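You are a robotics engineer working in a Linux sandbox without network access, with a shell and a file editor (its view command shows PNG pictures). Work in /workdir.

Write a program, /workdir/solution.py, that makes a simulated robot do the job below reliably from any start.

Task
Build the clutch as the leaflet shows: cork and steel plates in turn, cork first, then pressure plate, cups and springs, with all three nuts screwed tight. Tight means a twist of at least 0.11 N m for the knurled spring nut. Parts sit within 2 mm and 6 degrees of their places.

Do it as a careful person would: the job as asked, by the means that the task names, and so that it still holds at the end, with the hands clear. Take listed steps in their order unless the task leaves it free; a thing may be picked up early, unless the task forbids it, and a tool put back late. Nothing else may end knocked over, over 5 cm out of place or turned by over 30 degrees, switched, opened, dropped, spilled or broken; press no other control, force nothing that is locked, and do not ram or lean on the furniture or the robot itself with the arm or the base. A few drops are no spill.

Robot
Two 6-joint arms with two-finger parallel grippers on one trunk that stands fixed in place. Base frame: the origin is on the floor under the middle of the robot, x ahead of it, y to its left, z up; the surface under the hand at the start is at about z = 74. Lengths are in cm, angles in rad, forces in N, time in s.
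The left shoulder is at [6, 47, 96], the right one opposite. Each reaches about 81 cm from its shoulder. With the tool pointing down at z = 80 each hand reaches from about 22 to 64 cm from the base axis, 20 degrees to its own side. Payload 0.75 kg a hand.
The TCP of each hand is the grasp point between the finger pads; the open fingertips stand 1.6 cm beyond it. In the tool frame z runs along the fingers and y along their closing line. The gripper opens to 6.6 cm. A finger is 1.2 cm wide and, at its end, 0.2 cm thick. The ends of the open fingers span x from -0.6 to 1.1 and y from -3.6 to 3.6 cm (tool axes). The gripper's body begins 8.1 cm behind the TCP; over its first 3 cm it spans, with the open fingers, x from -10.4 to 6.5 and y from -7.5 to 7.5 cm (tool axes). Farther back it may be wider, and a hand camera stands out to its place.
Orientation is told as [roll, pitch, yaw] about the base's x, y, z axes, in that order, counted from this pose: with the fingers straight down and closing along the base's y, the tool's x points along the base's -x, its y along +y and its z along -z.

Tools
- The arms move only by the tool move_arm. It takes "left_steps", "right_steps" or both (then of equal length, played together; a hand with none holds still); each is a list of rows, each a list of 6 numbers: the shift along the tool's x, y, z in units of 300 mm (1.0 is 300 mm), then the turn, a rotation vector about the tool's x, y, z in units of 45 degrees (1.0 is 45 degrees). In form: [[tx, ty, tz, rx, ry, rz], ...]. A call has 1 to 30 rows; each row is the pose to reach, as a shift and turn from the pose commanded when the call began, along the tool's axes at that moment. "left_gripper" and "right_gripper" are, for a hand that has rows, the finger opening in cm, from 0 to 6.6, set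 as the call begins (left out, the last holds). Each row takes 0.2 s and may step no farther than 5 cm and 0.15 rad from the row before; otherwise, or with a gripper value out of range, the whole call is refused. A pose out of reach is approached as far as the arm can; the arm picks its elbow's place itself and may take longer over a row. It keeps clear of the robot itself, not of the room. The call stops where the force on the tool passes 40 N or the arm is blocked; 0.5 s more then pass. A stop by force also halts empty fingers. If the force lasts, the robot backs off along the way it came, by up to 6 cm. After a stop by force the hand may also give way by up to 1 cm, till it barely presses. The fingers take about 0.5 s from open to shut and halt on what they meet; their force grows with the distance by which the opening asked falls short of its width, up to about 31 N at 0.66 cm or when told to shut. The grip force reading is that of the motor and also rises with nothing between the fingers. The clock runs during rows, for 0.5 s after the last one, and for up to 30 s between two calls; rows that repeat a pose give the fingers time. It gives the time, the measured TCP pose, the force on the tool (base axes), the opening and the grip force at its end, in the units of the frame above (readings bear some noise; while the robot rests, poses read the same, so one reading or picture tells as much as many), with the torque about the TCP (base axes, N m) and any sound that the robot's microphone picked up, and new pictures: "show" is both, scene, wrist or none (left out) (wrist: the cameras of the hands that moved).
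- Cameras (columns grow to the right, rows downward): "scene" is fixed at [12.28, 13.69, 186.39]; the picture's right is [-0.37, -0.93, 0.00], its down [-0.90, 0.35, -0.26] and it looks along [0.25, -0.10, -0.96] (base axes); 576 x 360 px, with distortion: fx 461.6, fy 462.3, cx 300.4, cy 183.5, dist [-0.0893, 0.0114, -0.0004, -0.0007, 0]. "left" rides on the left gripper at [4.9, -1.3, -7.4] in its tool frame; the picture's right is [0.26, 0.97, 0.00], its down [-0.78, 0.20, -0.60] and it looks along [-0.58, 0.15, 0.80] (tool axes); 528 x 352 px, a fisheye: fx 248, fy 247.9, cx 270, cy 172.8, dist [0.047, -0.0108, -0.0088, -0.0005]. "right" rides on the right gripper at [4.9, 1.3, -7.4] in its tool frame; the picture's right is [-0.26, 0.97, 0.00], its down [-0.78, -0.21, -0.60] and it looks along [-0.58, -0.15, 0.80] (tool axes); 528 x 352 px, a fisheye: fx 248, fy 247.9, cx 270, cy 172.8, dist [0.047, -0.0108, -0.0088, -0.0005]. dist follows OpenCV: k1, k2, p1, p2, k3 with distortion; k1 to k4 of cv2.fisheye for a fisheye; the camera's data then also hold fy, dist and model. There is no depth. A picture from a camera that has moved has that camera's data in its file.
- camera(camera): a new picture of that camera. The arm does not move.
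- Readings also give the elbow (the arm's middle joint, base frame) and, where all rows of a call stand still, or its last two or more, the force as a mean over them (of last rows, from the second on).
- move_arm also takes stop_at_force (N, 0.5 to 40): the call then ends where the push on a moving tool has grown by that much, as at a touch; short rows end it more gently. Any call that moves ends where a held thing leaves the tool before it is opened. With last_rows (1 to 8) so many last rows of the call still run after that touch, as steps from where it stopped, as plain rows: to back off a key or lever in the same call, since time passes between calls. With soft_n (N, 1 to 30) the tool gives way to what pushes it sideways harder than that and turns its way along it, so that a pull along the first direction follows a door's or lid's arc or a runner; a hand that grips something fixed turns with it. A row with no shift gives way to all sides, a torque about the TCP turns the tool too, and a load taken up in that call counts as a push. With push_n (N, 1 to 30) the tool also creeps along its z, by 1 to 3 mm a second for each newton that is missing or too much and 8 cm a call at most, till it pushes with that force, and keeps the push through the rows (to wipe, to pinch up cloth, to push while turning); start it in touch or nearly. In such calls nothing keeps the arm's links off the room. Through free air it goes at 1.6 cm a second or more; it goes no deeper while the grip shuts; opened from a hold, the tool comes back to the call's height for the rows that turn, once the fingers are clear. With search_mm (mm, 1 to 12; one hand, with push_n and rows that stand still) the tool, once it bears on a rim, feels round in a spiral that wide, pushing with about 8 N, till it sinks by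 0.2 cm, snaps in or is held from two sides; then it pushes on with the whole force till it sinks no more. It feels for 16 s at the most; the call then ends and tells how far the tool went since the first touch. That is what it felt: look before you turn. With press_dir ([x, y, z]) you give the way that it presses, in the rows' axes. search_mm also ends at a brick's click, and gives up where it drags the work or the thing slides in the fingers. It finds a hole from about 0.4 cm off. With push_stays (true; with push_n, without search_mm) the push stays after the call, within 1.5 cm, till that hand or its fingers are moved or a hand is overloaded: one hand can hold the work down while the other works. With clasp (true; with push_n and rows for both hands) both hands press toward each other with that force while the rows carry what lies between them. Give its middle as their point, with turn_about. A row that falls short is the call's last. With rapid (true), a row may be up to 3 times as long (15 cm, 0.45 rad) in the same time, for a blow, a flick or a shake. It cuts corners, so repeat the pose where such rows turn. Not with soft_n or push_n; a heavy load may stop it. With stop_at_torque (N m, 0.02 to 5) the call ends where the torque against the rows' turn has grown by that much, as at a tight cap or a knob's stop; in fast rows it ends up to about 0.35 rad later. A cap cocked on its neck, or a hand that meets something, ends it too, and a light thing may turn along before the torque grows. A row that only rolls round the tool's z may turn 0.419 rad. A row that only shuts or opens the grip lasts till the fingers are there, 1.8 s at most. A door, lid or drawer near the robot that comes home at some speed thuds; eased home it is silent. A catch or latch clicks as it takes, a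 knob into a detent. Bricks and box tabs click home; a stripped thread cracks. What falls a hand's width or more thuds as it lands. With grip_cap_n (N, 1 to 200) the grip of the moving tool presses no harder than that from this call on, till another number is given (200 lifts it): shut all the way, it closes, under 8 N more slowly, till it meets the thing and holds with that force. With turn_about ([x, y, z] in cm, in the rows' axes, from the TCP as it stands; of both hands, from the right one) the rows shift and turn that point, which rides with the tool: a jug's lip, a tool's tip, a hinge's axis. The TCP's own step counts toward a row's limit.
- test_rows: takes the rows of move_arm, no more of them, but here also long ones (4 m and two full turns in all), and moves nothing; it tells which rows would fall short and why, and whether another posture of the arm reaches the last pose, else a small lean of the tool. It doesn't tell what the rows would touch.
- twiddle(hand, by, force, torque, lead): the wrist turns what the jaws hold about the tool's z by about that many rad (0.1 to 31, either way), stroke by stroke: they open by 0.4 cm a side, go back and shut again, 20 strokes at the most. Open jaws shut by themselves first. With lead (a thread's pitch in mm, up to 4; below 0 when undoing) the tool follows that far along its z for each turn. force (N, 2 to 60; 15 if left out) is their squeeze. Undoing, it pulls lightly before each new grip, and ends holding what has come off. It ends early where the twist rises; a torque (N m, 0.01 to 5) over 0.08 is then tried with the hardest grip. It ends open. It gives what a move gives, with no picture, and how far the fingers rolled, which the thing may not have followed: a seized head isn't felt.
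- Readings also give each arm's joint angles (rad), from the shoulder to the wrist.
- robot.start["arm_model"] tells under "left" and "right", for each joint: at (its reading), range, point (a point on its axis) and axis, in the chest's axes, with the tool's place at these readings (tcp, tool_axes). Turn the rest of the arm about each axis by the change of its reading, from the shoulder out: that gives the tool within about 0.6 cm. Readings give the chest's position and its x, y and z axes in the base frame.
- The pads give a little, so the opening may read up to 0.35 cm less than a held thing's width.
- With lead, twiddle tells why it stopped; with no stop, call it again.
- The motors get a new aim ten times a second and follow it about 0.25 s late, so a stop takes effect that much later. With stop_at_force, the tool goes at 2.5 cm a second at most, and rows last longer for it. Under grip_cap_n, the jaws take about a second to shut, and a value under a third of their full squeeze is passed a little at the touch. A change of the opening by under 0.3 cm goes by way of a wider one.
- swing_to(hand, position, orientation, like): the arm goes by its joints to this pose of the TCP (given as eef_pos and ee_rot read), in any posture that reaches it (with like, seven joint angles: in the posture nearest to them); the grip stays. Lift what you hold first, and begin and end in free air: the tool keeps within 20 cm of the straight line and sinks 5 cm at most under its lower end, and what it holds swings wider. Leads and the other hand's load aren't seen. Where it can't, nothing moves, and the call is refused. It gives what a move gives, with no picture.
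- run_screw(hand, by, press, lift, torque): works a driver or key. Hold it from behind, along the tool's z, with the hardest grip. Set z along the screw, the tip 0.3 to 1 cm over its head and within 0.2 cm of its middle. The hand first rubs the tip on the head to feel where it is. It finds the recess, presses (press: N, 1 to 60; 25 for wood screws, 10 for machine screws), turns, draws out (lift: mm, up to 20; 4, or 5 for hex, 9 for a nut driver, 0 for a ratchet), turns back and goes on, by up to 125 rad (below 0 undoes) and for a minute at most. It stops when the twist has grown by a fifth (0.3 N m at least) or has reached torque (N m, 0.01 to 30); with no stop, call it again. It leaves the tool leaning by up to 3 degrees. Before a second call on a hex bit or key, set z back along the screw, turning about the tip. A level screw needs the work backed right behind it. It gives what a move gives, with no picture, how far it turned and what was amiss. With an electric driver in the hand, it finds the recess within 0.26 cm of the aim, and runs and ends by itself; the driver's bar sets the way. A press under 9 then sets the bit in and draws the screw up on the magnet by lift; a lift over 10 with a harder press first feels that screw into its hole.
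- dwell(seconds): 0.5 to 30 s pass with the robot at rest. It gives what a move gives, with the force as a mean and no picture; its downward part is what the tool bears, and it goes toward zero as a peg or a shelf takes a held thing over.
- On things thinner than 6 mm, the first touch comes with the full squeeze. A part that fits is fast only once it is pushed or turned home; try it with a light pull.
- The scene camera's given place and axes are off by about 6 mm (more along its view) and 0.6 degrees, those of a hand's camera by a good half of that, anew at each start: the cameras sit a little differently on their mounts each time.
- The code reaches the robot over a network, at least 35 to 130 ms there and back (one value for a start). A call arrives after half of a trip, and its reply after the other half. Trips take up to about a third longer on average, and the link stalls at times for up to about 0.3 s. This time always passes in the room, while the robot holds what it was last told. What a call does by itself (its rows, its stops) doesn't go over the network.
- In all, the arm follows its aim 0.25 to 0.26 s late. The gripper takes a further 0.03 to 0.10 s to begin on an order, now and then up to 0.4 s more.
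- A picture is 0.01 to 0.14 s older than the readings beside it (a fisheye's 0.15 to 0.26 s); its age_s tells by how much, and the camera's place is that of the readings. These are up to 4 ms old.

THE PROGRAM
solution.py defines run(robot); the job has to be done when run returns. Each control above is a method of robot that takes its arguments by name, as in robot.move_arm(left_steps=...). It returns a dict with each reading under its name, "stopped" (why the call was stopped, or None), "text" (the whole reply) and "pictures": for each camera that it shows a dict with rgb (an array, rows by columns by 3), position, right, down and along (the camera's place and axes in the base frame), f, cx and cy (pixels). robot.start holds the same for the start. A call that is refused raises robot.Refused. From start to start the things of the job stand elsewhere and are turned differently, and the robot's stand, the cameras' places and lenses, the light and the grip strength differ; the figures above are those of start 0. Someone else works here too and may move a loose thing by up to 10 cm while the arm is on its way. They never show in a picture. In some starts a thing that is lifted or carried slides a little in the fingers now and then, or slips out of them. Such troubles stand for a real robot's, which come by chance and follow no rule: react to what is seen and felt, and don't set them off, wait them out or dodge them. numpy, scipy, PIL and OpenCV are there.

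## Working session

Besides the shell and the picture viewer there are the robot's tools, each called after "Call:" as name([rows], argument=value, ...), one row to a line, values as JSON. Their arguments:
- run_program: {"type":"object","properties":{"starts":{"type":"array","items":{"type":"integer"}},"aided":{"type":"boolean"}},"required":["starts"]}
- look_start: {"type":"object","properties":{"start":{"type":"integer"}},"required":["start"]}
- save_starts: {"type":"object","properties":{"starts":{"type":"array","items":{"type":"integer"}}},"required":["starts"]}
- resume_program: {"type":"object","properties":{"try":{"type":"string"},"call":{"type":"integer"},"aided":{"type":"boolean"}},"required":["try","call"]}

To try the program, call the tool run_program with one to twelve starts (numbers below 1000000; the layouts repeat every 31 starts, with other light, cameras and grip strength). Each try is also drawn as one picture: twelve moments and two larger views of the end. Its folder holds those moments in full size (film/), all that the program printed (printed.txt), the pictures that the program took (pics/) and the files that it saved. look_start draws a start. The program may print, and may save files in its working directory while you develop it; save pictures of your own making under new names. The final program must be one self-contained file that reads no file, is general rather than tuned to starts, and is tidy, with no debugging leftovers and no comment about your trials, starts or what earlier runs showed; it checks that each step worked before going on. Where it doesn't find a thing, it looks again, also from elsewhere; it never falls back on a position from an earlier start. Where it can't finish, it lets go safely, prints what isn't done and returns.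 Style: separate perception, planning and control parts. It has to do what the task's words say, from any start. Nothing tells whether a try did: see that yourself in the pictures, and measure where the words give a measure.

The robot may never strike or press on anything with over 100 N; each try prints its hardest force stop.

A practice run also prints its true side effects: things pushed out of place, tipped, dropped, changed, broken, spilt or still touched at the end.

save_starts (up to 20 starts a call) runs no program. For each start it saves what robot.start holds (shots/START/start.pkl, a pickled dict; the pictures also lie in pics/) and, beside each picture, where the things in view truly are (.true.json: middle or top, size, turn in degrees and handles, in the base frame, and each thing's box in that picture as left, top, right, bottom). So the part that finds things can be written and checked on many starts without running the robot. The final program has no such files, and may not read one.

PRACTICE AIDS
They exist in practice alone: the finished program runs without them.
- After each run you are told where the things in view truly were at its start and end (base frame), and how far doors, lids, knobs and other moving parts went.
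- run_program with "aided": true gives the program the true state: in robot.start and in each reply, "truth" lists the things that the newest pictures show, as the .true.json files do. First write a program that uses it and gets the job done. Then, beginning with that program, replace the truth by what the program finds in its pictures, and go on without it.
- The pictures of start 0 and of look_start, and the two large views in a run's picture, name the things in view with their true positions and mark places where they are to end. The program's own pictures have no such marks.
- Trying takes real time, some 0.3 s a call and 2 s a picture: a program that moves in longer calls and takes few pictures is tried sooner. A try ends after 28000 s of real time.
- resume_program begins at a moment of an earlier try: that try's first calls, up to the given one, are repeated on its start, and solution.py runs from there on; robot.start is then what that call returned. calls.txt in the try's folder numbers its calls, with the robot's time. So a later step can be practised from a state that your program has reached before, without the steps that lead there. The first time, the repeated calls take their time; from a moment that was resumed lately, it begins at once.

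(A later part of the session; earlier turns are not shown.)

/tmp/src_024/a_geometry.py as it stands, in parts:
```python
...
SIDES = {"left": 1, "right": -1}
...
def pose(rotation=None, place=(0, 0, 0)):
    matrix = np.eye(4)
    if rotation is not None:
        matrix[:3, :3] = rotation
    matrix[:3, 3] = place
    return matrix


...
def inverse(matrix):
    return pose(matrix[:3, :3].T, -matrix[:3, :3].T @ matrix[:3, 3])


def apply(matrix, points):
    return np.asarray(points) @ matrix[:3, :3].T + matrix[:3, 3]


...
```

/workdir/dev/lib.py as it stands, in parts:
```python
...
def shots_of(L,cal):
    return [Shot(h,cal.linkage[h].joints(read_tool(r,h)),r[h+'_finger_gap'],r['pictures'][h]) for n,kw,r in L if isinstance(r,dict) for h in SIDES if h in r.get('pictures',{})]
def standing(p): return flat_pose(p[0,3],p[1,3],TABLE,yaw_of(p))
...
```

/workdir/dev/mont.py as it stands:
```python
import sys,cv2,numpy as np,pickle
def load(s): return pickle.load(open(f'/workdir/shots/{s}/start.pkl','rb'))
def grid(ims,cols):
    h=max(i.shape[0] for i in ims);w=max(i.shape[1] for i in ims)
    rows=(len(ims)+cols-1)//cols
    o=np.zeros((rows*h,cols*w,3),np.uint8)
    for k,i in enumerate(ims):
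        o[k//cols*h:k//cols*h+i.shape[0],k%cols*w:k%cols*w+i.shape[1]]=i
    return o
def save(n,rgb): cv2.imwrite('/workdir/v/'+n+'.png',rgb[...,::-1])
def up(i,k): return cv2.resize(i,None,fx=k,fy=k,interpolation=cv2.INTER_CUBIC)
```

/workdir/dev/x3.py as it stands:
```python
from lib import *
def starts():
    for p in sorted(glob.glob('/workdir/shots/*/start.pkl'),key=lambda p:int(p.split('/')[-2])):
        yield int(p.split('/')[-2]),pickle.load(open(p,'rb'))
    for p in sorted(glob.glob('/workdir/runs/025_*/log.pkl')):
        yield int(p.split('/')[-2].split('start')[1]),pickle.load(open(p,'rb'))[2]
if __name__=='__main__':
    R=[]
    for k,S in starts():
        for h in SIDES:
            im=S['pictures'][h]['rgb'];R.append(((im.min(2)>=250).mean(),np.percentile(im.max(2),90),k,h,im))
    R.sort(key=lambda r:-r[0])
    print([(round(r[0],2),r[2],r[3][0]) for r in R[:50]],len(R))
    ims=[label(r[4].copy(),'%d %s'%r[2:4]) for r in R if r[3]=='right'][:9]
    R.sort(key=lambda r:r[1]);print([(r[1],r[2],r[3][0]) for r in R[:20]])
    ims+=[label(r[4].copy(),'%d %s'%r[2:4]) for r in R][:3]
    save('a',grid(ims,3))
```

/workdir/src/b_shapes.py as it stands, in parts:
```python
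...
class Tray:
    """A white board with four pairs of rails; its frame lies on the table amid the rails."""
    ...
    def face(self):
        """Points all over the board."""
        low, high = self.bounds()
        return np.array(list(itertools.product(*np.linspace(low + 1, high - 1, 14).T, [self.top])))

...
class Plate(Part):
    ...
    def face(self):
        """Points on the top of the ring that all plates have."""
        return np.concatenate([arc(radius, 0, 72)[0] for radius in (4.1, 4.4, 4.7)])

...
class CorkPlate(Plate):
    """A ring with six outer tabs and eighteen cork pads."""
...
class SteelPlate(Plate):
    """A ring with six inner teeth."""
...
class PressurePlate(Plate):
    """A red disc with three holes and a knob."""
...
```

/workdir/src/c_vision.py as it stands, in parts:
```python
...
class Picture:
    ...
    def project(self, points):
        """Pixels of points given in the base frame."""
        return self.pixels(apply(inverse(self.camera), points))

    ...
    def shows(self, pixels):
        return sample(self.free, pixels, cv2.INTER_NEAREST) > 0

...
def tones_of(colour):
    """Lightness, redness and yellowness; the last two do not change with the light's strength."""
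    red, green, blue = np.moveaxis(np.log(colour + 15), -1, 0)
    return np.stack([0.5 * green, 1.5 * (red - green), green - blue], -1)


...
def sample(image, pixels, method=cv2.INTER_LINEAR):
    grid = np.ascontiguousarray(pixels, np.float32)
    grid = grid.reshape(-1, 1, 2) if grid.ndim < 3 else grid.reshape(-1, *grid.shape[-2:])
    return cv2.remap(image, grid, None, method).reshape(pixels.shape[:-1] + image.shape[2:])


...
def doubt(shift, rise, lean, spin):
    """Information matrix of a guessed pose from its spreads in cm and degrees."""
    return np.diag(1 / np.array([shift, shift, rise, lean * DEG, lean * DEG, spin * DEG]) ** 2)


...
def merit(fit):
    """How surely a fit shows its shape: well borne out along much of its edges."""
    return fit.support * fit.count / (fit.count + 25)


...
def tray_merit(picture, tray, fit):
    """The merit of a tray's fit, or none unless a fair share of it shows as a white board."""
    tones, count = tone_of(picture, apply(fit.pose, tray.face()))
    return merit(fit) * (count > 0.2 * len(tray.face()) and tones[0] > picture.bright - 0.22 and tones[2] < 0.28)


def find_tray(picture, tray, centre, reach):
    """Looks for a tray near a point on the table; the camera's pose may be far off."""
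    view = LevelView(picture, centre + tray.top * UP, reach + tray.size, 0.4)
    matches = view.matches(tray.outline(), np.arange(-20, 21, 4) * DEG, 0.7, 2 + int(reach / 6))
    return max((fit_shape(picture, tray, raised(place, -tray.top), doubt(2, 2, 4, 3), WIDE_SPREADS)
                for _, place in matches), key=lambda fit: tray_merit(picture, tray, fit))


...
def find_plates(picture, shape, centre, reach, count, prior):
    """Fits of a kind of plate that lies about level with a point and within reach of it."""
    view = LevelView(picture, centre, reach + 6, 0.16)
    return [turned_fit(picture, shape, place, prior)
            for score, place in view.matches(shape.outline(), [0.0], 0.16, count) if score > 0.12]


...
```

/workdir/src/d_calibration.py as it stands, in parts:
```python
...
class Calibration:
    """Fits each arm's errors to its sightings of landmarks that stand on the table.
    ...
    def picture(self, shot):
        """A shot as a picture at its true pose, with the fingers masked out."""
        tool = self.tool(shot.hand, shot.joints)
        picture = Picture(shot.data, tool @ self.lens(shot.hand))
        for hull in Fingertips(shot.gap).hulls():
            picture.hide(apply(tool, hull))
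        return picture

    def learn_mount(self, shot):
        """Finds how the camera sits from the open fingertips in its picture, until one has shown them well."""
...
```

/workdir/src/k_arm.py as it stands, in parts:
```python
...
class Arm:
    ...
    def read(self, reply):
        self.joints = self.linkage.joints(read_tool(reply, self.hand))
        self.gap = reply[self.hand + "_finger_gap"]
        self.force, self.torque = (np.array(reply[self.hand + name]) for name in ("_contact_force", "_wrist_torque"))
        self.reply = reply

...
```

```bash
cd /workdir; cat src/o_nut.py src/k_arm.py src/h_space.py; cat dev/n1.py dev/n2.py
```

```text
# --------------------------------------------------------------------------
# Control: screwing a nut on
# --------------------------------------------------------------------------

class NutRunner:
    """Starts a nut on its stud, runs it down by long rolls of the wrist and pulls it tight."""

    OPEN, LIFT = 2.6, 1.3
    TIGHT, PULL, AFTER_PULL = 0.112, 0.9, 0.4
    FREE_TURNS, TIGHT_TURNS, MOST_TURNS = 5.9, 7.2, 10

    def __init__(self, fitter):
        self.fitter, self.worker, self.scene, self.planner = fitter, fitter.worker, fitter.scene, fitter.planner
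        self.turns = 0.0

    def catch(self, seat):
        """Stirs the held nut onto its stud and turns it; the thread has caught if the nut cannot be lifted then."""
        arm, foot = self.worker.arm, self.worker.load.foot()
        tool = self.fitter.over_seat(seat, Basket.stud_top - 0.3)
        arm.descend(tool, foot)
        note('nut down', arm.miss(tool, foot))
        self.fitter.feel_in(tool)
        arm.swivel(Planner.FIRST_TURN, foot, 0.5)
        arm.heed_block()
        beside, tool = arm.miss(tool, foot)[2] > 0.75, arm.tool()
        note('nut turned', arm.miss(self.fitter.over_seat(seat, Basket.stud_top), foot), arm.torque)
        arm.glide(raised(tool, self.LIFT), 0.4, rest=1)
        note('nut lifted', arm.miss(tool, foot))
        if arm.miss(tool, foot)[2] < -0.5 * self.LIFT:
            return False
        arm.heed_block()
        arm.glide(tool)
        return not beside

    def start(self, seat):
        """Gets the held nut onto the thread of its stud."""
        fitter, self.turns = self.fitter, 0.0
        seat = fitter.bring(seat)
        for count in range(5):
            if count:
                fitter.back_off(seat, fitter.OVER_STUDS)
            if self.catch(seat):
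                return fitter.leave(3.0)
        self.scene.basket_lost = True
        raise Setback("the nut's thread did not catch")

    def take_hold(self, seat, sweep, angle):
        """Shuts the fingers on the nut, with the wrist rolled by an angle from the middle of its stroke."""
        worker, arm = self.worker, self.worker.arm

        def goal():
            return rolled(self.planner.nut_grip(arm.hand, seat, sweep), NUT_PINCH, angle)

        if np.linalg.norm(arm.miss(goal(), NUT_PINCH)[:3]) > 1.2:
            worker.go(raised(goal(), 3.0), gap=self.OPEN, **SEE)
        else:
            arm.grip(self.OPEN)
            arm.roll(arm.joints_for(goal())[5] - arm.joints[5], NUT_PINCH, show="wrist")
        note('  back', arm.miss(goal(), NUT_PINCH), true_near(Nut, self.scene.basket.pose @ seat.pose), true_near(Basket, self.scene.basket.pose))
        nut = Thing(seat.shape, self.scene.basket.pose @ seat.pose)
        if not self.scene.refit_basket(worker.picture(), [nut]) and arm.miss(goal(), NUT_PINCH)[2] < -1.2:
            self.scene.basket_lost = True
            raise Setback("the basket is not where it was")
        tool = goal()
        if arm.miss(tool, NUT_PINCH)[2] < -2:
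            arm.glide(raised(tool, 1.8), 1.0)
            arm.settle(tool, NUT_PINCH, 0.15, 2)
        elif arm.tool()[:3, 2] @ tool[:3, 2] < np.cos(2.5 * DEG):
            arm.glide(tool, 1.0)
        for _ in range(2):
            if abs(arm.miss(tool, NUT_PINCH)[2]) > 0.25:
                arm.edge(tool, NUT_PINCH, 0.5)
        arm.settle(tool, NUT_PINCH, 0.12, 2)
        arm.grip(0)
        note('  hold', arm.miss(tool, NUT_PINCH), 'gap', arm.gap, 'lean %.0f' % (180 - lean_of(tool) / DEG))
        if not 1.1 < arm.gap < 1.95:
            raise Setback("the fingers missed the nut on its stud")

    def spin(self, seat, most):
        """One long stroke of the wrist alone; gives its angle."""
        arm = self.worker.arm
        half = min(self.planner.nut_stroke(arm.hand, seat), most / 2)
        self.take_hold(seat, 0.0, -half)
        before = arm.joints[5]
        with suppress(Slip):
            arm.roll(2 * half, NUT_PINCH)
        note('spin %.2f of %.2f' % (arm.joints[5] - before, 2 * half), arm.reply['stopped'], arm.torque, arm.gap)
        return arm.joints[5] - before

    def pull(self, seat):
        """One short stroke truly about the stud, on till the pads slip; tells whether the twist was enough."""
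        arm = self.worker.arm
        self.take_hold(seat, -(self.PULL + self.AFTER_PULL) / 2, 0.0)
        before = yaw_of(arm.tool() @ pose(DOWNWARD))
        tight = False
        with suppress(Slip):
            arm.swivel(self.PULL, NUT_PINCH, stop_at_torque=self.TIGHT)
            tight = bool(arm.reply["stopped"]) or arm.torque[2] > self.TIGHT
            note('pull %.2f' % wrap(before - yaw_of(arm.tool() @ pose(DOWNWARD))), bool(arm.reply['stopped']), arm.torque, arm.gap)
            arm.swivel(self.AFTER_PULL, NUT_PINCH)
            tight = tight or arm.torque[2] > self.TIGHT
            note('after', arm.torque, arm.gap)
        return tight

    def tighten(self, seat):
        """Turns a started nut till it was felt to be tight three times; tells whether it was."""
        worker, tight = self.worker, 0
        worker.use(self.planner.nut_hand(seat))
        try:
            while self.turns < self.FREE_TURNS - 0.1:
                self.turns += self.spin(seat, 2 * np.pi * (self.FREE_TURNS - self.turns)) / (2 * np.pi)
                note('turns %.2f' % self.turns)
            while self.turns < (self.TIGHT_TURNS if tight >= 3 else self.MOST_TURNS):
                tight = tight + 1 if self.pull(seat) else max(tight - 0.5, 0)
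                self.turns += (self.PULL + self.AFTER_PULL) / (2 * np.pi)
                note('turns %.2f' % self.turns, tight)
        finally:
            worker.arm.grip(self.OPEN)
            worker.rise()
        note('NUT DONE', true_near(Nut, self.scene.basket.pose @ seat.pose), true_near(Basket, self.scene.basket.pose))
        return tight >= 3


# --------------------------------------------------------------------------
# Control: one arm
# --------------------------------------------------------------------------

class Arm:
    """Moves one hand to true poses.

    A joint follows its aim only once that lies beyond the joint's friction (PLAY) and its
    sag, so the aims are led by that much; `slack` is where each aim lies within the play.
    """

    PLAY = np.array([2.5, 5.0, 5.0, 1.5, 1.5, 4.0]) * 1e-3
    LOADED_PLAY = np.array([0.0, 0.011, 0.0, 0.0, 0.0, 0.0])
    LIGHT = np.array([0, 0, 0, 1, 1, 1])
    SAG = np.array([-0.022, -0.02, 0.0])
    ROW_SHIFT, ROW_TURN, MOST_ROWS = 4.0, 0.13, 30
    HAUL_LEAD, BLOCKING_FORCE = 0.003, 12.0

    def __init__(self, robot, hand, calibration):
        self.robot, self.hand, self.calibration = robot, hand, calibration
        self.linkage = calibration.linkage[hand]
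        self.slack, self.lag = np.zeros(6), np.zeros(6)
        self.read(robot.start)

    def read(self, reply):
        self.joints = self.linkage.joints(read_tool(reply, self.hand))
        self.gap = reply[self.hand + "_finger_gap"]
        self.force, self.torque = (np.array(reply[self.hand + name]) for name in ("_contact_force", "_wrist_torque"))
        self.reply = reply

    def tool(self):
        return self.calibration.tool(self.hand, self.joints)

    def joints_for(self, tool):
        return self.calibration.joints(self.hand, tool, 0.15)

    def holds(self, width):
        """Whether something of about this width keeps the shut fingers apart."""
        return max(width - 0.8, 0.5) < self.gap < width + 0.4

    def play(self, joints):
        return self.PLAY + self.LOADED_PLAY * self.linkage.levers(joints)[0]

    def aim(self, joints, slack):
        aim = joints + slack
        aim[Calibration.SAGGING] += self.SAG * self.linkage.levers(joints)
        return aim

    def aims(self, path):
        """The poses to command for passing through joint readings, and the readings and slack at the end."""
        slack, before = self.slack * self.LIGHT, self.joints
        poses = [self.linkage.forward(self.aim(self.joints, self.slack))]
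        for joints in path:
            moving = np.abs(joints - before) > 4e-4
            slack = np.where(moving, self.play(joints) * np.sign(joints - before), slack)
            before = np.where(moving, joints, before)
            last, following = poses[-1], self.linkage.forward(self.aim(before, slack))
            step = step_between(last, following)
            count = 1 + int(max(np.linalg.norm(step[:3]) / 4.9, np.linalg.norm(step[3:]) / 0.147))
            poses += [blend(last, following, (k + 1) / count) for k in range(count)]
        return poses, before, slack

    def send(self, steps, gap=None, **options):
        """Plays steps from the commanded pose, in cm and rad along the tool's axes."""
        rows = [list(np.r_[step[:3] / 30, step[3:] / (np.pi / 4)]) for step in np.array(steps, float)]
        if gap is not None:
            options[self.hand + "_gripper"] = float(np.clip(gap, 0, 6.6))
        try:
            self.read(self.robot.move_arm(**{self.hand + "_steps": rows}, **options))
        except self.robot.Refused as refusal:
            raise Setback("a move was refused: %s" % refusal) from refusal

    def follow(self, path, gap=None, rest=0, **options):
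        """Passes through joint readings, one a row, and stays at the last for `rest` more rows."""
        poses, joints, slack = self.aims(path)
        if len(poses) - 1 + rest > self.MOST_ROWS:
            part = min(len(path) * 2 // 3, self.MOST_ROWS - 4)
            self.follow(path[:part], gap, **{**options, "show": "none"})
            return self.follow(path[part:], None, rest, **options)
        before, play = self.joints, self.play(joints)
        self.send([step_between(poses[0], aim) for aim in poses[1:] + poses[-1:] * rest], gap, **options)
        self.lag = slack + joints - self.joints
        driven = (np.abs(slack) > 0.9 * play) & (np.abs(self.joints - before) > 1.5e-3)
        self.slack = np.clip(self.lag, -play, play)
        self.slack += 0.6 * driven * (slack - self.slack)
        self.heed_stop()

    def heed_block(self):
        """Notes that the last move fell short because the hand met something."""
        self.slack = self.lag

    def heed_stop(self):
        """A stop puts the aims where the joints are; any but the asked one on torque is a setback."""
        if self.reply["stopped"]:
            self.slack = self.joints - self.aim(self.joints, 0)
            if "left the tool" in self.reply["stopped"]:
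                raise Slip("a part slipped out of the fingers")
            if "torque grew" not in self.reply["stopped"]:
                raise Setback(self.reply["stopped"])

    def roll(self, angle, pivot, stride=0.4, **options):
        """Turns the wrist alone, about a line along the fingers; this shakes the other joints to their aims."""
        count = 1 + int(abs(angle) / stride)
        self.send([np.r_[0, 0, 0, 0, 0, angle * (k + 1) / count] for k in range(count)],
                  turn_about=[float(pivot[0]), float(pivot[1]), 0.0], **options)
        self.slack = self.slack * np.exp(-(angle / 3) ** 2)
        self.slack[5] = np.sign(angle) * self.PLAY[5]
        self.heed_stop()

    def swivel(self, angle, pivot, press=0.0, **options):
        """Turns the hand slowly clockwise about the vertical through a riding point, aiming lower by `press`."""
        shares, tool = np.linspace(0, 1, 2 + int(abs(angle) / 0.07))[1:], raised(self.tool(), -press)
        self.follow([self.joints_for(swivelled(tool, pivot, share * angle)) for share in shares], **options)

    def stir(self, tool, point, shifts, radii):
        """Circles a riding point about its place by the wrist, while the arm takes that place through shifts."""
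        start, path = raised(self.tool(), self.miss(tool, point)[2]), []
        for k, (shift, radius) in enumerate(zip(shifts, radii)):
            path.append(self.nudged(self.joints_for(shifted(start, shift)), shifted(tool, shift + radius * heading(k)), point))
        self.follow(path)
        self.heed_block()

    def rows_for(self, start, end, stride):
        step = step_between(start, end)
        return 1 + int(max(np.linalg.norm(step[:3]) / stride, np.linalg.norm(step[3:]) / self.ROW_TURN))

    def glide(self, tool, stride=2.0, **options):
        """Goes straight to a pose."""
        start = self.tool()
        count = self.rows_for(start, tool, stride)
        self.follow([self.joints_for(blend(start, tool, (k + 1) / count)) for k in range(count)], **options)

    def travel(self, waypoints, **options):
        """Goes through joint readings, easing in and out."""
        corners = np.array([self.joints] + list(waypoints))
        fine = np.concatenate([np.linspace(a, b, 20, endpoint=False) for a, b in zip(corners, corners[1:])]
                              + [corners[-1:]])
        tools = [self.linkage.forward(joints) for joints in fine]
        steps = np.array([step_between(a, b) for a, b in zip(tools, tools[1:])])
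        costs = np.maximum(np.linalg.norm(steps[:, :3], axis=1) / self.ROW_SHIFT,
                           np.linalg.norm(steps[:, 3:], axis=1) / self.ROW_TURN) + 1e-9
        progress = np.r_[0, np.cumsum(costs)]
        count = int(progress[-1] + 3)
        pace = np.minimum(np.minimum(np.arange(count), np.arange(count)[::-1]) * 0.35 + 0.3, 1.0)
        marks = np.cumsum(pace) / pace.sum() * progress[-1]
        self.follow(np.array([np.interp(marks, progress, column) for column in fine.T]).T, **options)

    def miss(self, tool, point):
        """How far a point that rides with the tool is from where a pose would put it, and the turn about the vertical."""
        return self.miss_at(self.joints, tool, point)

    def miss_at(self, joints, tool, point):
        now = self.calibration.tool(self.hand, joints)
        return np.r_[apply(tool, point) - apply(now, point), turn_vector(tool[:3, :3] @ now[:3, :3].T)[2]]

    def nudged(self, joints, tool, point):
        """Joint readings with the wrist so changed that a riding point is over its place."""
        joints = joints.copy()
        for _ in range(2):
            axes, pivots = (rows[3:] for rows in self.linkage.axes(joints + self.calibration.offsets(self.hand, joints)))
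            answer = np.c_[np.cross(axes, apply(tool, point) - pivots)[:, :2], axes[:, 2]].T
            joints[3:] += np.linalg.solve(answer, self.miss_at(joints, tool, point)[[0, 1, 3]])
        return joints

    def edge(self, tool, point, stride=1.0, **options):
        """Brings a riding point to its place: the height by the arm, the rest by the wrist, which has little play."""
        rise = self.miss(tool, point)[2]
        joints = self.nudged(self.joints_for(raised(self.tool(), rise)) if abs(rise) > 0.12 else self.joints, tool, point)
        count = 1 + int(max(abs(rise) / stride, np.abs(joints - self.joints).max() / self.ROW_TURN))
        self.follow(np.linspace(self.joints, joints, count + 1)[1:], **options)
        note('    edge %.2f' % rise, self.miss(tool, point))

    def descend(self, tool, point):
        """Lowers a riding point to its place in ever shorter steps; tells whether nothing stopped it short."""
        shortfall, surplus, blocked = 0.0, np.zeros(6), False
        for _ in range(5):
            left = -self.miss(tool, point)[2]
            if left < 0.13 or blocked:
                break
            aim = raised(tool, min(0.25 * left, 0.35) * (left > 0.2))
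            self.edge(aim, point, 0.4)
            shortfall += max(-self.miss(aim, point)[2], 0)
            surplus += self.lag - self.slack
            blocked = shortfall > 0.7 or self.force[2] > self.BLOCKING_FORCE
        if blocked:
            self.slack = self.slack + surplus
        return self.miss(tool, point)[2] > -0.3

    def haul(self, shift):
        """Draws the basket along by aiming ever farther beyond it, most of all with the soft first joint; then eases off."""
        start, way, length, aimed = self.tool(), unit(shift), np.linalg.norm(shift), 0.0
        lead = np.r_[self.HAUL_LEAD * np.cross(start[:3, 3] - self.linkage.shoulder, way)[2], np.zeros(5)]
        for _ in range(8):
            done = (self.tool() - start)[:3, 3] @ way
            note('haul %.2f of %.2f' % (done, aimed), (self.tool() - start)[:3, 3], lead[0], self.reply[self.hand + '_contact_force'], self.gap)
            if done > length - 0.3 or aimed > done + 3:
                break
            marks = np.linspace(aimed, aimed + min(length - done, 1.5), 7)[1:]
            self.follow([self.joints_for(shifted(start, mark * way)) + min(mark, 1) * lead for mark in marks], rest=1)
            self.heed_block()
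            aimed = marks[-1]
        self.glide(shifted(self.tool(), -0.1 * way), rest=2)

    def alight(self, tool, point, within):
        """Comes down to a pose in free air, from above again if it sank too far."""
        for _ in range(3):
            self.descend(tool, point)
            self.settle(tool, point, 0.1, 2)
            if self.miss(tool, point)[2] < within:
                return
            self.edge(raised(tool, 0.1), point, 0.4)

    def settle(self, tool, point, within=0.07, tries=4):
        """Corrects the hand till the readings put a riding point over its place."""
        for _ in range(tries):
            miss = self.miss(tool, point)
            if np.hypot(miss[0], miss[1]) < within and abs(miss[3]) < 0.012:
                return
            self.edge(raised(tool, -miss[2]), point)

    def grip(self, gap, **options):
        self.follow([self.joints], gap, rest=2, **options)

    def shot(self):
        """The picture of the last reply."""
        return Shot(self.hand, self.joints, self.gap, self.reply["pictures"][self.hand])


# --------------------------------------------------------------------------
# Planning: where a hand can be, and how it gets there
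# --------------------------------------------------------------------------

def lattice(low, high, spacing):
    """Points on the faces of a box."""
    axes = [np.linspace(a, b, 2 + int((b - a) / spacing)) for a, b in zip(low, high)]
    points = np.array(list(itertools.product(*axes)))
    return points[box_distance(points, low, high) > -1e-6]


HAND_BODY = np.concatenate([
    lattice((-2.9, -7.5, -11), (2.9, 7.5, -8), 3), lattice((-2.9, -3.4, -7.5), (2.9, 3.4, -5.2), 3),
    lattice((3.8, -2.9, -9), (6.6, 2.9, -6.2), 2.5),
    lattice((-10.5, -2.3, -15), (-5.5, 2.3, -10), 3), lattice((-3.5, -3.5, -23), (3.5, 3.5, -12), 5)])


def finger_points(gap):
    """Points on both fingers, in the tool's frame."""
    shape, points = Fingertips(gap), []
    for side, rise in itertools.product((-1, 1), (0, 0.3, 0.7, 1.1, 1.5, 2, 2.6, 3.3, 4, 5, 6.5)):
        corners = shape.corners(side, rise)
        points += list(np.linspace(corners[::2], corners[1::2], 5))
    return np.concatenate(points)


def pointing(yaw, lean=0.0, toward=0.0):
    """A tool's rotation: its camera looks along yaw, and its fingers lean off the vertical toward a heading."""
    return rot_z(toward) @ rot_y(-lean) @ rot_z(yaw - toward) @ DOWNWARD


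class Space:
    """Knows which poses the arms reach and how far these keep from the things on the table."""

    LOW = np.array([-2.0, -1.2, 0.2, -1.9, 0.17, -2.8])
    HIGH = np.array([2.0, 1.412, 2.75, 1.9, 2.12, 2.8])
    STAND_CORNERS = np.array([(18.3, 79.5), (13.0, 84.5)])

    def __init__(self, scene):
        self.scene, self.calibration = scene, scene.calibration

    def bearing(self, hand, point):
        offset = point - self.calibration.linkage[hand].shoulder
        return np.arctan2(offset[1], offset[0])

    def strain(self, hand, tool):
        """How awkward a pose is for an arm; infinite where it is out of reach."""
        joints = self.calibration.joints(hand, tool)
        room = np.minimum(joints - self.LOW, self.HIGH - joints)
        if room.min() < 0:
            return np.inf
        stretch = np.interp(joints[2], (0.2, 0.3, 0.45), (2.5, 0.9, 0))
        return np.sum(np.maximum(0.3 - room, 0)) + stretch + 0.08 * joints[3] ** 2 + 0.03 * joints[5] ** 2

    def gaps(self, points, ignore=(), enough=3.0):
        """The distance from each point to the robot's stand, the table and the things on it, as far as it matters."""
        stand = (points[:, None, ::2] - self.STAND_CORNERS).max(axis=2).min(axis=1)
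        gaps = np.minimum(np.minimum(points[:, 2] - TABLE, stand), enough)
        for thing in self.scene.things():
            if thing not in ignore:
                near = np.linalg.norm(points - thing.pose[:3, 3], axis=1) < thing.shape.size + enough
                if near.any():
                    gaps[near] = np.minimum(gaps[near], thing.shape.distance(apply(inverse(thing.pose), points[near])))
        return gaps

    def finger_gaps(self, points, part):
        """The room for the points of fingers that take a part, which may lie in the basket."""
        basket = self.scene.basket
        if not self.scene.is_on_basket(part):
            return self.gaps(points, [part], 1.0)
        return np.minimum(self.gaps(points, [part, basket], 1.0), basket.shape.close_distance(apply(inverse(basket.pose), points)))

    def clearance(self, points, ignore=()):
        return self.gaps(points, ignore).min()

    def view(self, hand, target, distance, spin=0.0, slant=0.0):
        """The cost and the pose of a free hand that sees a target, at about this turn of the wrist and slant."""
        bearing, points = self.bearing(hand, target), np.r_[HAND_BODY, finger_points(6.6)]
        eye, sight = self.calibration.lens(hand)[:3, 3], unit(np.array([-0.33, 0.09 * SIDES[hand], 1.0]))
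        options = []
        for lean, twist, back in itertools.product(np.arange(-14, 56, 7) * DEG, np.arange(-4, 5) * 0.65, (0, 4, 8)):
            rotation = pointing(bearing + spin + twist, lean, bearing)
            tool = pose(rotation, target - rotation @ (eye + (distance + back) * sight))
            amiss = abs(np.arccos(-(rotation @ sight)[2]) - slant) + 0.3 * min(abs(twist), 1) + 0.05 * back
            options.append((self.strain(hand, tool) + amiss, tool))
        best = (np.inf, None)
        for cost, tool in sorted(options, key=first):
            if cost < best[0] and self.clearance(apply(tool, points)) > 2:
                line_of_sight = target + np.arange(3, 11)[:, None] * unit(apply(tool, eye) - target)
                cost += 0.4 * max(1.5 - self.clearance(line_of_sight), 0) + self.behind_tray(target, apply(tool, eye))
                best = min(best, (cost, tool), key=first)
        return best

    def behind_tray(self, target, eye):
        """The share of a small part on the table that a tray's edge would hide from an eye."""
        sight = (eye - target) / (eye[2] - TABLE)
        points = target + sight + np.array([[-0.6], [-0.2], [0.2], [0.6]]) * unit(sight * (1, 1, 0))
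        return np.mean(self.scene.support(points) > self.scene.support(target))

    def route(self, hand, start, goal, points):
        """Joint readings that lead from one posture to another, high enough for points that ride with the tool."""
        ends = [self.calibration.tool(hand, joints) for joints in (start, goal)]
        needed = min([2.0] + [self.clearance(apply(tool, points)) - 0.3 for tool in ends])
        best = (-np.inf, None)
        for level in (0, 84, 88, 92, 97, 103):
            corners = [self.calibration.joints(hand, raised(tool, level - tool[2, 3]), 0.35)
                       for tool in ends if level > tool[2, 3]]
            corners = [np.clip(joints, self.LOW, self.HIGH) for joints in corners] + [goal]
            least = min(self.clearance(apply(self.calibration.tool(hand, joints), points))
                        for a, b in zip([start] + corners, corners)
                        for joints in np.linspace(a, b, 3 + int(np.abs(b - a) @ [20, 20, 12, 8, 8, 4])))
            if least >= needed:
                return corners
            best = max(best, (least, corners), key=first)
        return best[1]


import pickle,sys,glob
for p in sys.argv[1:]:
    try: f=open(p+'/log.pkl','rb')
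    except Exception: continue
    n=0;seq={};ff=[]
    while True:
        try: name,kw,r=pickle.load(f)
        except Exception: break
        if isinstance(r,dict):
            for h in('left','right'):
                if 1.2<r[h+'_finger_gap']<1.5: ff.append(r[h+'_finger_force'])
            for t in r.get('truth') or []:
                if 'nut' in t['name'] and 82<t['centre'][2]<83.2:
                    key=next((k for k in seq if abs(k[0]-t['centre'][0])+abs(k[1]-t['centre'][1])<2),tuple(t['centre'][:2]))
                    seq.setdefault(key,[]).append((n,t['centre'][2],t['yaw']))
        n+=1
    for k,s in seq.items():
        if s[0][1]>83.05 and s[-1][1]<82.55:
            print(p,k,'grip %.1f'%sorted(ff)[len(ff)//2],'first',s[0],'last',s[-1],'extra',(s[0][2]-s[-1][2]+180)%360-180,[int((s[0][2]-y+180)%360-180) for n,z,y in s if z<82.55][:40:2])
import pickle,sys,glob,numpy as np
p=sys.argv[1];a,b=int(sys.argv[2]),int(sys.argv[3])
f=open('runs/'+p+'/log.pkl','rb');n=0
while n<=b:
    name,kw,r=pickle.load(f)
    if n>=a and isinstance(r,dict):
        t=[(t['centre'][2],t['yaw']) for t in r.get('truth') or [] if 'nut' in t['name'] and 82<t['centre'][2]<83.2]
        st=np.array(kw.get('left_steps',[[0]*6]))
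        if r['left_finger_gap']<1.8: print(n,len(st),'rz %.2f'%(st[-1,5]*np.pi/4),'q6 %.3f'%r['left_joint angles'][-1],'gap',r['left_finger_gap'],r['left_finger_force'],'tz',r['left_wrist_torque'][2],t,'STOP' if r['stopped'] else '')
    n+=1
```

```bash
cd /workdir; tail -n 40 runs/024_start62/notes.txt | cut -c1-200; cat runs/024_start62/printed.txt | tail
```

```text
[675]   back [-0.01  0.31 -0.63  0.02] ('TRUE', [49.1, 10.8, 82.5], 103.0, 0) ('TRUE', [50.2, 9.0, 78.3], -87.0, 0)
[675]   basket 0.63 157 [50.71  8.85 74.08] yaw -81.4 lean 0.6 ('TRUE', [50.2, 9.0, 78.3], -87.0, 0)
[676] TEXT stops so far: 1, the hardest at 43 N
[676]     edge -0.63 [-0.13  0.07 -0.26 -0.01]
[677] TEXT stops so far: 1, the hardest at 43 N
[677]     edge -0.26 [ 0.04 -0.06 -0.26 -0.01]
[678] TEXT stops so far: 1, the hardest at 43 N
[678]   hold [ 0.04  0.   -0.22 -0.  ] gap 1.39 lean 0
[679] STOPPED stopped in row 4 (left hand): the torque grew by the amount asked; the commanded pose is now the measured one
[679] TEXT stops so far: 1, the hardest at 43 N
[679] pull 0.22 True [-0.08 -0.09 -0.14] 1.38
[680] TEXT stops so far: 1, the hardest at 43 N
[680] after [0.2  0.05 0.14] 1.35
[680] turns 7.14 6
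[681] TEXT stops so far: 1, the hardest at 43 N
[682] TEXT stops so far: 1, the hardest at 43 N
[682]   back [-0.16  0.36 -0.88  0.01] ('TRUE', [49.1, 10.8, 82.5], 102.0, 0) ('TRUE', [50.2, 9.0, 78.3], -87.0, 0)
[682]   basket 0.60 157 [50.75  8.81 74.05] yaw -82.5 lean 0.4 ('TRUE', [50.2, 9.0, 78.3], -87.0, 0)
[683] TEXT stops so far: 1, the hardest at 43 N
[684] TEXT stops so far: 1, the hardest at 43 N
[684]     edge -0.88 [-0.14  0.13 -0.09 -0.01]
[685] TEXT stops so far: 1, the hardest at 43 N
[685]     edge 0.00 [0.04 0.1  0.13 0.  ]
[686] TEXT stops so far: 1, the hardest at 43 N
[686]   hold [ 0.03 -0.06  0.05  0.  ] gap 1.35 lean 0
[687] STOPPED stopped in row 3 (left hand): the torque grew by the amount asked; the commanded pose is now the measured one
[687] TEXT stops so far: 1, the hardest at 43 N
[687] pull 0.05 True [-0.03  0.03 -0.16] 1.34
[688] TEXT stops so far: 1, the hardest at 43 N
[688] after [ 0.04 -0.06  0.28] 1.39
[688] turns 7.34 7
[689] TEXT stops so far: 1, the hardest at 43 N
[690] TEXT stops so far: 1, the hardest at 43 N
[690] NUT DONE ('TRUE', [49.1, 10.8, 82.5], 101.0, 0) ('TRUE', [50.2, 9.0, 78.3], -87.0, 0)
[690] SEAT nut sim 1499 real 3192
[690] MOVE nut inf None None True [59.28 -6.79 74.71] yaw 77.6 lean 90.0
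[690] MAKE ROOM None
[690] IMPASSE the nut cannot be taken from where it lies
[691] TEXT stops so far: 1, the hardest at 43 N
[691] END sim 1507 real 3201 cpu 359 rss 331
Setback: the nut is not where it was
Setback: the nut is not where it was
Setback: stopped in row 1 (left hand): the force on the tool passed its limit at 43 N (the readings are from after the stop); the commanded pose is now the measured one
Cannot go on: the nut cannot be taken from where it lies
Not put in: nut
```

```bash
cd /workdir; python3 dev/n1.py runs/024_start* runs/023_start* 2>&1 | cut -c1-220; grep -h -e '] pull' -e '] after' -e "NUT DONE" runs/024_start62/notes.txt | head -24 | cut -c1-100
```

```text
runs/024_start62 (49.4, 10.5) grip 33.1 first (581, 83.1, 121.0) last (691, 82.5, 101.0) extra 20.0 [-39, -39, -39, -38, 6, 6, 6, 14, 14, 14, 15, 15, 15, 15, 16, 16, 16, 16, 17, 17]
runs/024_start65 (50.7, 5.1) grip 30.0 first (613, 83.1, 58.0) last (1027, 82.5, 39.0) extra 19.0 [15, 15, 15, 15, 17, 17, 17, 17, 18, 18, 18, 18, 19, 19, 19, 21, 21, 21, 21, 23]
runs/024_start66 (47.7, 22.9) grip 33.0 first (549, 83.1, -171.0) last (762, 82.5, 168.0) extra 21.0 [-67, -66, -66, -20, -20, -20, 13, 13, 13, 14, 15, 15, 15, 16, 16, 16, 16, 17, 17, 17]
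runs/024_start71 (53.3, 24.5) grip 33.0 first (393, 83.1, -143.0) last (748, 82.5, -163.0) extra 20.0 [-36, -36, -36, 7, 8, 8, 13, 13, 13, 14, 14, 14, 14, 15, 15, 15, 17, 18, 18, 18]
runs/024_start78 (52.2, 15.5) grip 33.0 first (403, 83.1, -136.0) last (758, 82.5, -156.0) extra 20.0 [-48, -48, -48, -48, -4, -4, -4, 12, 13, 12, 13, 13, 13, 13, 14, 14, 14, 14, 15, 15]
runs/024_start83 (53.9, 31.0) grip 32.9 first (510, 83.1, -138.0) last (614, 82.5, -156.0) extra 18.0 [-33, -33, -33, -33, 8, 8, 8, 13, 13, 13, 13, 14, 14, 14, 14, 14, 15, 15, 15, 16]
runs/024_start86 (49.2, 20.0) grip 33.0 first (562, 83.1, 20.0) last (812, 82.5, -9.0) extra 29.0 [-78, -78, -77, -34, -34, 6, 11, 11, 11, 14, 15, 15, 16, 17, 17, 17, 18, 18, 18, 18]
runs/024_start89 (56.0, 3.5) grip 28.1 first (365, 83.1, -91.0) last (795, 82.5, -112.0) extra 21.0 [-55, -55, -52, 8, 8, 9, 9, 9, 9, 11, 11, 11, 11, 13, 14, 14, 14, 14, 14, 14]
runs/023_start21 (53.9, 31.1) grip 32.9 first (277, 83.1, -152.0) last (355, 82.5, -166.0) extra 14.0 [-39, -39, -39, 7, 7, 7, 10, 10, 10, 12, 12, 12, 13, 14, 14]
runs/023_start4 (45.0, 23.5) grip 24.0 first (176, 83.1, -167.0) last (435, 82.5, -178.0) extra 11.0 [-66, -66, -65, -20, -20, 6, 7, 7, 7, 10, 10, 10, 12, 12, 12, 12, 12, 12, 12, 12]
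runs/023_start5 (42.0, 11.0) grip 30.0 first (394, 83.1, 170.0) last (471, 82.5, 151.0) extra 19.0 [-39, -39, -39, -39, 0, 0, 0, 12, 12, 12, 15, 15, 15, 15, 19, 19]
[475] pull 0.89 False [0.19 0.12 0.23] 1.36
[476] after [0.23 0.06 0.1 ] 1.37
[483] pull 0.04 True [-0.04 -0.11 -0.16] 1.36
[484] after [0.11 0.02 0.14] 1.4
[491] pull 0.90 False [ 0.17 -0.03  0.19] 1.36
[492] after [ 0.06 -0.11  0.18] 1.37
[499] pull 0.89 False [ 0.03 -0.07  0.22] 1.33
[500] after [ 0.01 -0.08  0.16] 1.36
[507] pull 0.90 False [ 0.16 -0.04  0.19] 1.38
[508] after [ 0.05 -0.18  0.21] 1.36
[516] pull 0.05 True [-0.02 -0.03 -0.18] 1.37
[517] after [ 0.05 -0.01  0.24] 1.4
[525] pull 0.28 True [ 0.14 -0.01 -0.17] 1.38
[526] after [ 0.2  -0.09  0.13] 1.38
[528] NUT DONE ('TRUE', [45.9, -0.8, 74.7], 176.0, 90) ('TRUE', [50.5, 8.7, 78.3], -88.0, 0)
[643] pull 0.04 True [-0.26  0.03 -0.16] 1.33
[644] after [0.06 0.05 0.26] 1.37
[650] pull 0.04 True [-0.1  -0.03 -0.22] 1.36
[651] after [0.02 0.08 0.23] 1.35
[657] pull 0.06 True [-0.12 -0.04 -0.18] 1.36
[658] after [-0.18 -0.12  0.2 ] 1.37
[665] pull 0.12 True [-0.07  0.   -0.18] 1.34
[666] after [ 0.06 -0.02  0.22] 1.39
[672] pull 0.31 True [-0.03  0.01 -0.18] 1.38
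```

```bash
cd /workdir; python3 - <<'E'
import glob,re,pickle,numpy as np
for d in sorted(glob.glob('runs/02[1-5]_*')):
    try: T=open(d+'/notes.txt').read()
    except: continue
    v=[float(m[1].split()[-1]) for m in re.finditer(r'\] (?:pull [\d.]+ False|after) \[([^\]]*)\]',T)]
    s=[float(m[1].split()[-1]) for m in re.finditer(r'\] spin [\d.]+ of [\d.]+ None \[([^\]]*)\]',T)]
    f=open(d+'/log.pkl','rb');ff=[]
    for n in range(160):
        try: name,kw,r=pickle.load(f)
        except Exception: break
        if isinstance(r,dict):
            for h in('left','right'):
                if 1.1<r[h+'_finger_gap']<1.8 and r[h+'_finger_force']>10: ff.append(r[h+'_finger_force'])
    print(d[5:],'grip %.1f'%np.median(ff) if ff else '',len(v),np.percentile(v,[25,50,75,90]).round(2) if v else '','spin',np.percentile(s,[25,50,75]).round(2) if s else '')
E
```

```text
021_start11 grip 33.0 0  spin 
021_start24 grip 33.0 0  spin 
021_start26 grip 33.0 6 [0.12 0.15 0.16 0.2 ] spin 
021_start28 grip 29.9 0  spin 
021_start4 grip 24.0 28 [0.12 0.15 0.16 0.2 ] spin 
021_start8 grip 33.0 16 [0.04 0.05 0.09 0.14] spin 
022_start28 grip 30.0 0  spin 
023_start0 grip 31.0 0  spin 
023_start10 grip 33.1 0  spin 
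023_start11 grip 33.1 0  spin 
023_start17  0  spin 
023_start21 grip 32.9 6 [0.16 0.18 0.21 0.22] spin [0.05 0.06 0.08]
023_start24 grip 33.0 0  spin 
023_start30 grip 20.2 0  spin 
023_start4 grip 24.1 16 [0.12 0.15 0.16 0.18] spin [0.04 0.06 0.09]
023_start5 grip 30.0 11 [0.14 0.17 0.2  0.21] spin [0.06 0.07 0.08]
023_start7 grip 33.1 0  spin 
023_start9 grip 24.9 0  spin 
024_start62 grip 33.0 18 [0.16 0.2  0.23 0.25] spin [0.06 0.07 0.09]
024_start65 grip 30.1 18 [0.13 0.18 0.2  0.21] spin [0.05 0.06 0.08]
024_start66 grip 32.9 24 [0.14 0.16 0.19 0.2 ] spin [0.04 0.06 0.08]
024_start69 grip 32.9 0  spin 
024_start71 grip 33.0 24 [0.16 0.19 0.21 0.24] spin [0.05 0.06 0.08]
024_start78 grip 33.0 23 [0.14 0.16 0.2  0.25] spin [0.04 0.06 0.07]
024_start79 grip 33.1 0  spin 
024_start83 grip 33.0 15 [0.16 0.19 0.22 0.24] spin [0.07 0.08 0.09]
024_start86 grip 32.9 21 [0.12 0.15 0.19 0.25] spin [0.04 0.05 0.07]
024_start89 grip 28.0 29 [0.1  0.13 0.15 0.16] spin [0.03 0.06 0.07]
024_start92 grip 23.1 39 [0.1  0.11 0.15 0.16] spin [0.04 0.06 0.08]
025_start100 grip 33.1 0  spin 
025_start101 grip 33.0 0  spin 
025_start102 grip 32.9 0  spin 
025_start103 grip 33.0 0  spin 
025_start104 grip 33.0 0  spin 
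025_start105 grip 32.0 0  spin 
025_start106 grip 27.0 0  spin 
025_start107 grip 22.0 0  spin 
025_start108 grip 28.0 0  spin 
025_start109 grip 33.0 0  spin 
025_start110 grip 33.0 0  spin 
025_start111 grip 21.0 0  spin 
```

```bash
cd /workdir/dev; cat > x6.py <<'E'
from lib import *
from x3 import starts
from multiprocessing import Pool
def one(a):
    k,S=a;cal=Calibration(S);out=[]
    for sh in shots_of([(0,0,S)],cal):
        cal.learn_mount(sh);pic=cal.picture(sh);side=SIDES[sh.hand]
        f=find_tray(pic,Tray(side),np.array([48,10+32*side,74.]),22)
        tm=tray_merit(pic,Tray(side),f);out.append((k,sh.hand,'tray',tm,f.pose))
        if tm<.45: continue
        pic.camera=standing(f.pose)@inverse(f.pose)@pic.camera
        for shape in ([CorkPlate()] if side>0 else [SteelPlate(),PressurePlate()]):
            for g in find_plates(pic,shape,np.array([*f.pose[:2,3],76.6]),13,4,doubt(.5,.6,4,4)):
                if merit(g)>.42:
                    u=pic.project(apply(g.pose,shape.face()));u=u[pic.shows(u)];t=tones_of(sample(pic.colour,u))
                    out.append((k,sh.hand,shape.name,merit(g),np.percentile(t[:,1],[25,50,75]),np.median(sample(pic.colour,u),0),(inverse(standing(f.pose))@g.pose)[:3,3]))
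    return out
if __name__=='__main__':
    with Pool(2) as p: R=sum(p.map(one,list(starts())),[])
    pickle.dump(R,open('/tmp/x6.pkl','wb'))
    print([(r[0],r[1],round(r[3],2)) for r in R if r[2]=='tray' and r[3]<.55])
    for n in ('cork plate','steel plate','pressure plate'):
        G=[r for r in R if r[2]==n];print(n,len(G));print(np.percentile([r[4] for r in G],[0,2,10,50,90,98,100],axis=0).T)
        G.sort(key=lambda r:r[4][1])
        for r in G[:4]+G[-4:]: print('  ',r[0],'%.2f'%r[3],*r[4:])
E
time python3 x6.py
```

```text
[(12, 'left', np.float64(0.52)), (100, 'right', np.float64(0.41)), (110, 'right', np.float64(0.52))]
cork plate 13
[[0.28 0.28 0.28 0.33 0.37 0.39 0.39]
 [0.34 0.34 0.35 0.42 0.46 0.47 0.48]
 [0.43 0.43 0.43 0.49 0.53 0.54 0.54]]
   15 0.49 [0.29 0.34 0.43] [182.81 140.66 103.95] [-6.84 -6.89  2.56]
   103 0.46 [0.31 0.35 0.47] [149.35 111.35  91.33] [-6.83 -6.92  2.6 ]
   236 0.43 [0.28 0.36 0.43] [144.78 110.48  88.11] [-6.87 -7.    2.74]
   101 0.56 [0.28 0.36 0.45] [163.02 123.23  91.56] [-6.86 -6.96  2.72]
   11 0.43 [0.37 0.45 0.52] [158.96 112.95  81.47] [-6.85 -6.96  2.69]
   111 0.44 [0.37 0.45 0.53] [152.83 109.3   80.55] [-6.84 -6.97  2.72]
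   253 0.42 [0.39 0.46 0.54] [154.76 109.02  76.12] [-6.85 -6.94  2.63]
   258 0.53 [0.35 0.48 0.51] [176.21 127.99  89.23] [-6.85 -6.99  2.74]
steel plate 177
[[-0.12 -0.09 -0.06 -0.01  0.04  0.09  1.22]
 [-0.11 -0.09 -0.06 -0.    0.04  0.1   1.4 ]
 [-0.11 -0.08 -0.06  0.    0.05  0.1   1.43]]
   229 0.49 [-0.12 -0.11 -0.11] [171.79 187.14 191.  ] [-6.8  -6.98  2.32]
   229 0.47 [-0.11 -0.1  -0.1 ] [142.75 152.97 152.26] [ 6.71 -6.89  2.64]
   234 0.52 [-0.11 -0.1  -0.1 ] [200.71 215.54 227.73] [-6.76  6.72  2.52]
   219 0.53 [-0.1  -0.09 -0.08] [163.42 173.85 186.36] [-6.77  6.78  2.44]
   233 0.49 [0.08 0.1  0.1 ] [164.61 153.72 146.54] [-6.77 -7.02  2.25]
   233 0.49 [0.11 0.12 0.12] [156.2  143.61 133.52] [ 6.8  -6.96  2.42]
   249 0.47 [0.11 0.12 0.12] [151.48 138.9  126.12] [ 6.7  -6.93  2.52]
   253 0.52 [1.22 1.4  1.43] [143.42  49.98  40.39] [ 3.89 10.39  3.01]
pressure plate 110
[[-0.04  0.    1.12  1.28  1.36  1.39  1.45]
 [-0.04  0.    1.17  1.31  1.39  1.43  1.47]
 [-0.03  0.01  1.21  1.34  1.41  1.45  1.5 ]]
   203 0.42 [-0.04 -0.04 -0.03] [153.11 157.18 158.53] [-6.72 -6.63  2.38]
   247 0.44 [-0.01 -0.01 -0.01] [232.56 234.44 235.71] [-6.32  6.85  1.52]
   238 0.42 [-0.    0.    0.01] [185.72 185.22 186.33] [-6.53  7.11  2.38]
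   2 0.42 [0.01 0.02 0.02] [225.71 223.56 224.49] [-6.39  6.74  1.23]
   253 0.53 [1.39 1.42 1.43] [146.44  47.24  38.63] [ 4.35 10.7   2.38]
   249 0.71 [1.41 1.43 1.45] [134.71  42.27  35.48] [-1.6   5.87  2.72]
   216 0.64 [1.39 1.45 1.47] [156.6   50.98  44.05] [9.23 3.77 2.13]
   233 0.64 [1.45 1.47 1.5 ] [134.65  41.15  35.36] [8.54 3.5  2.23]
real	3m4.299s
user	5m35.629s
sys	0m1.720s
```

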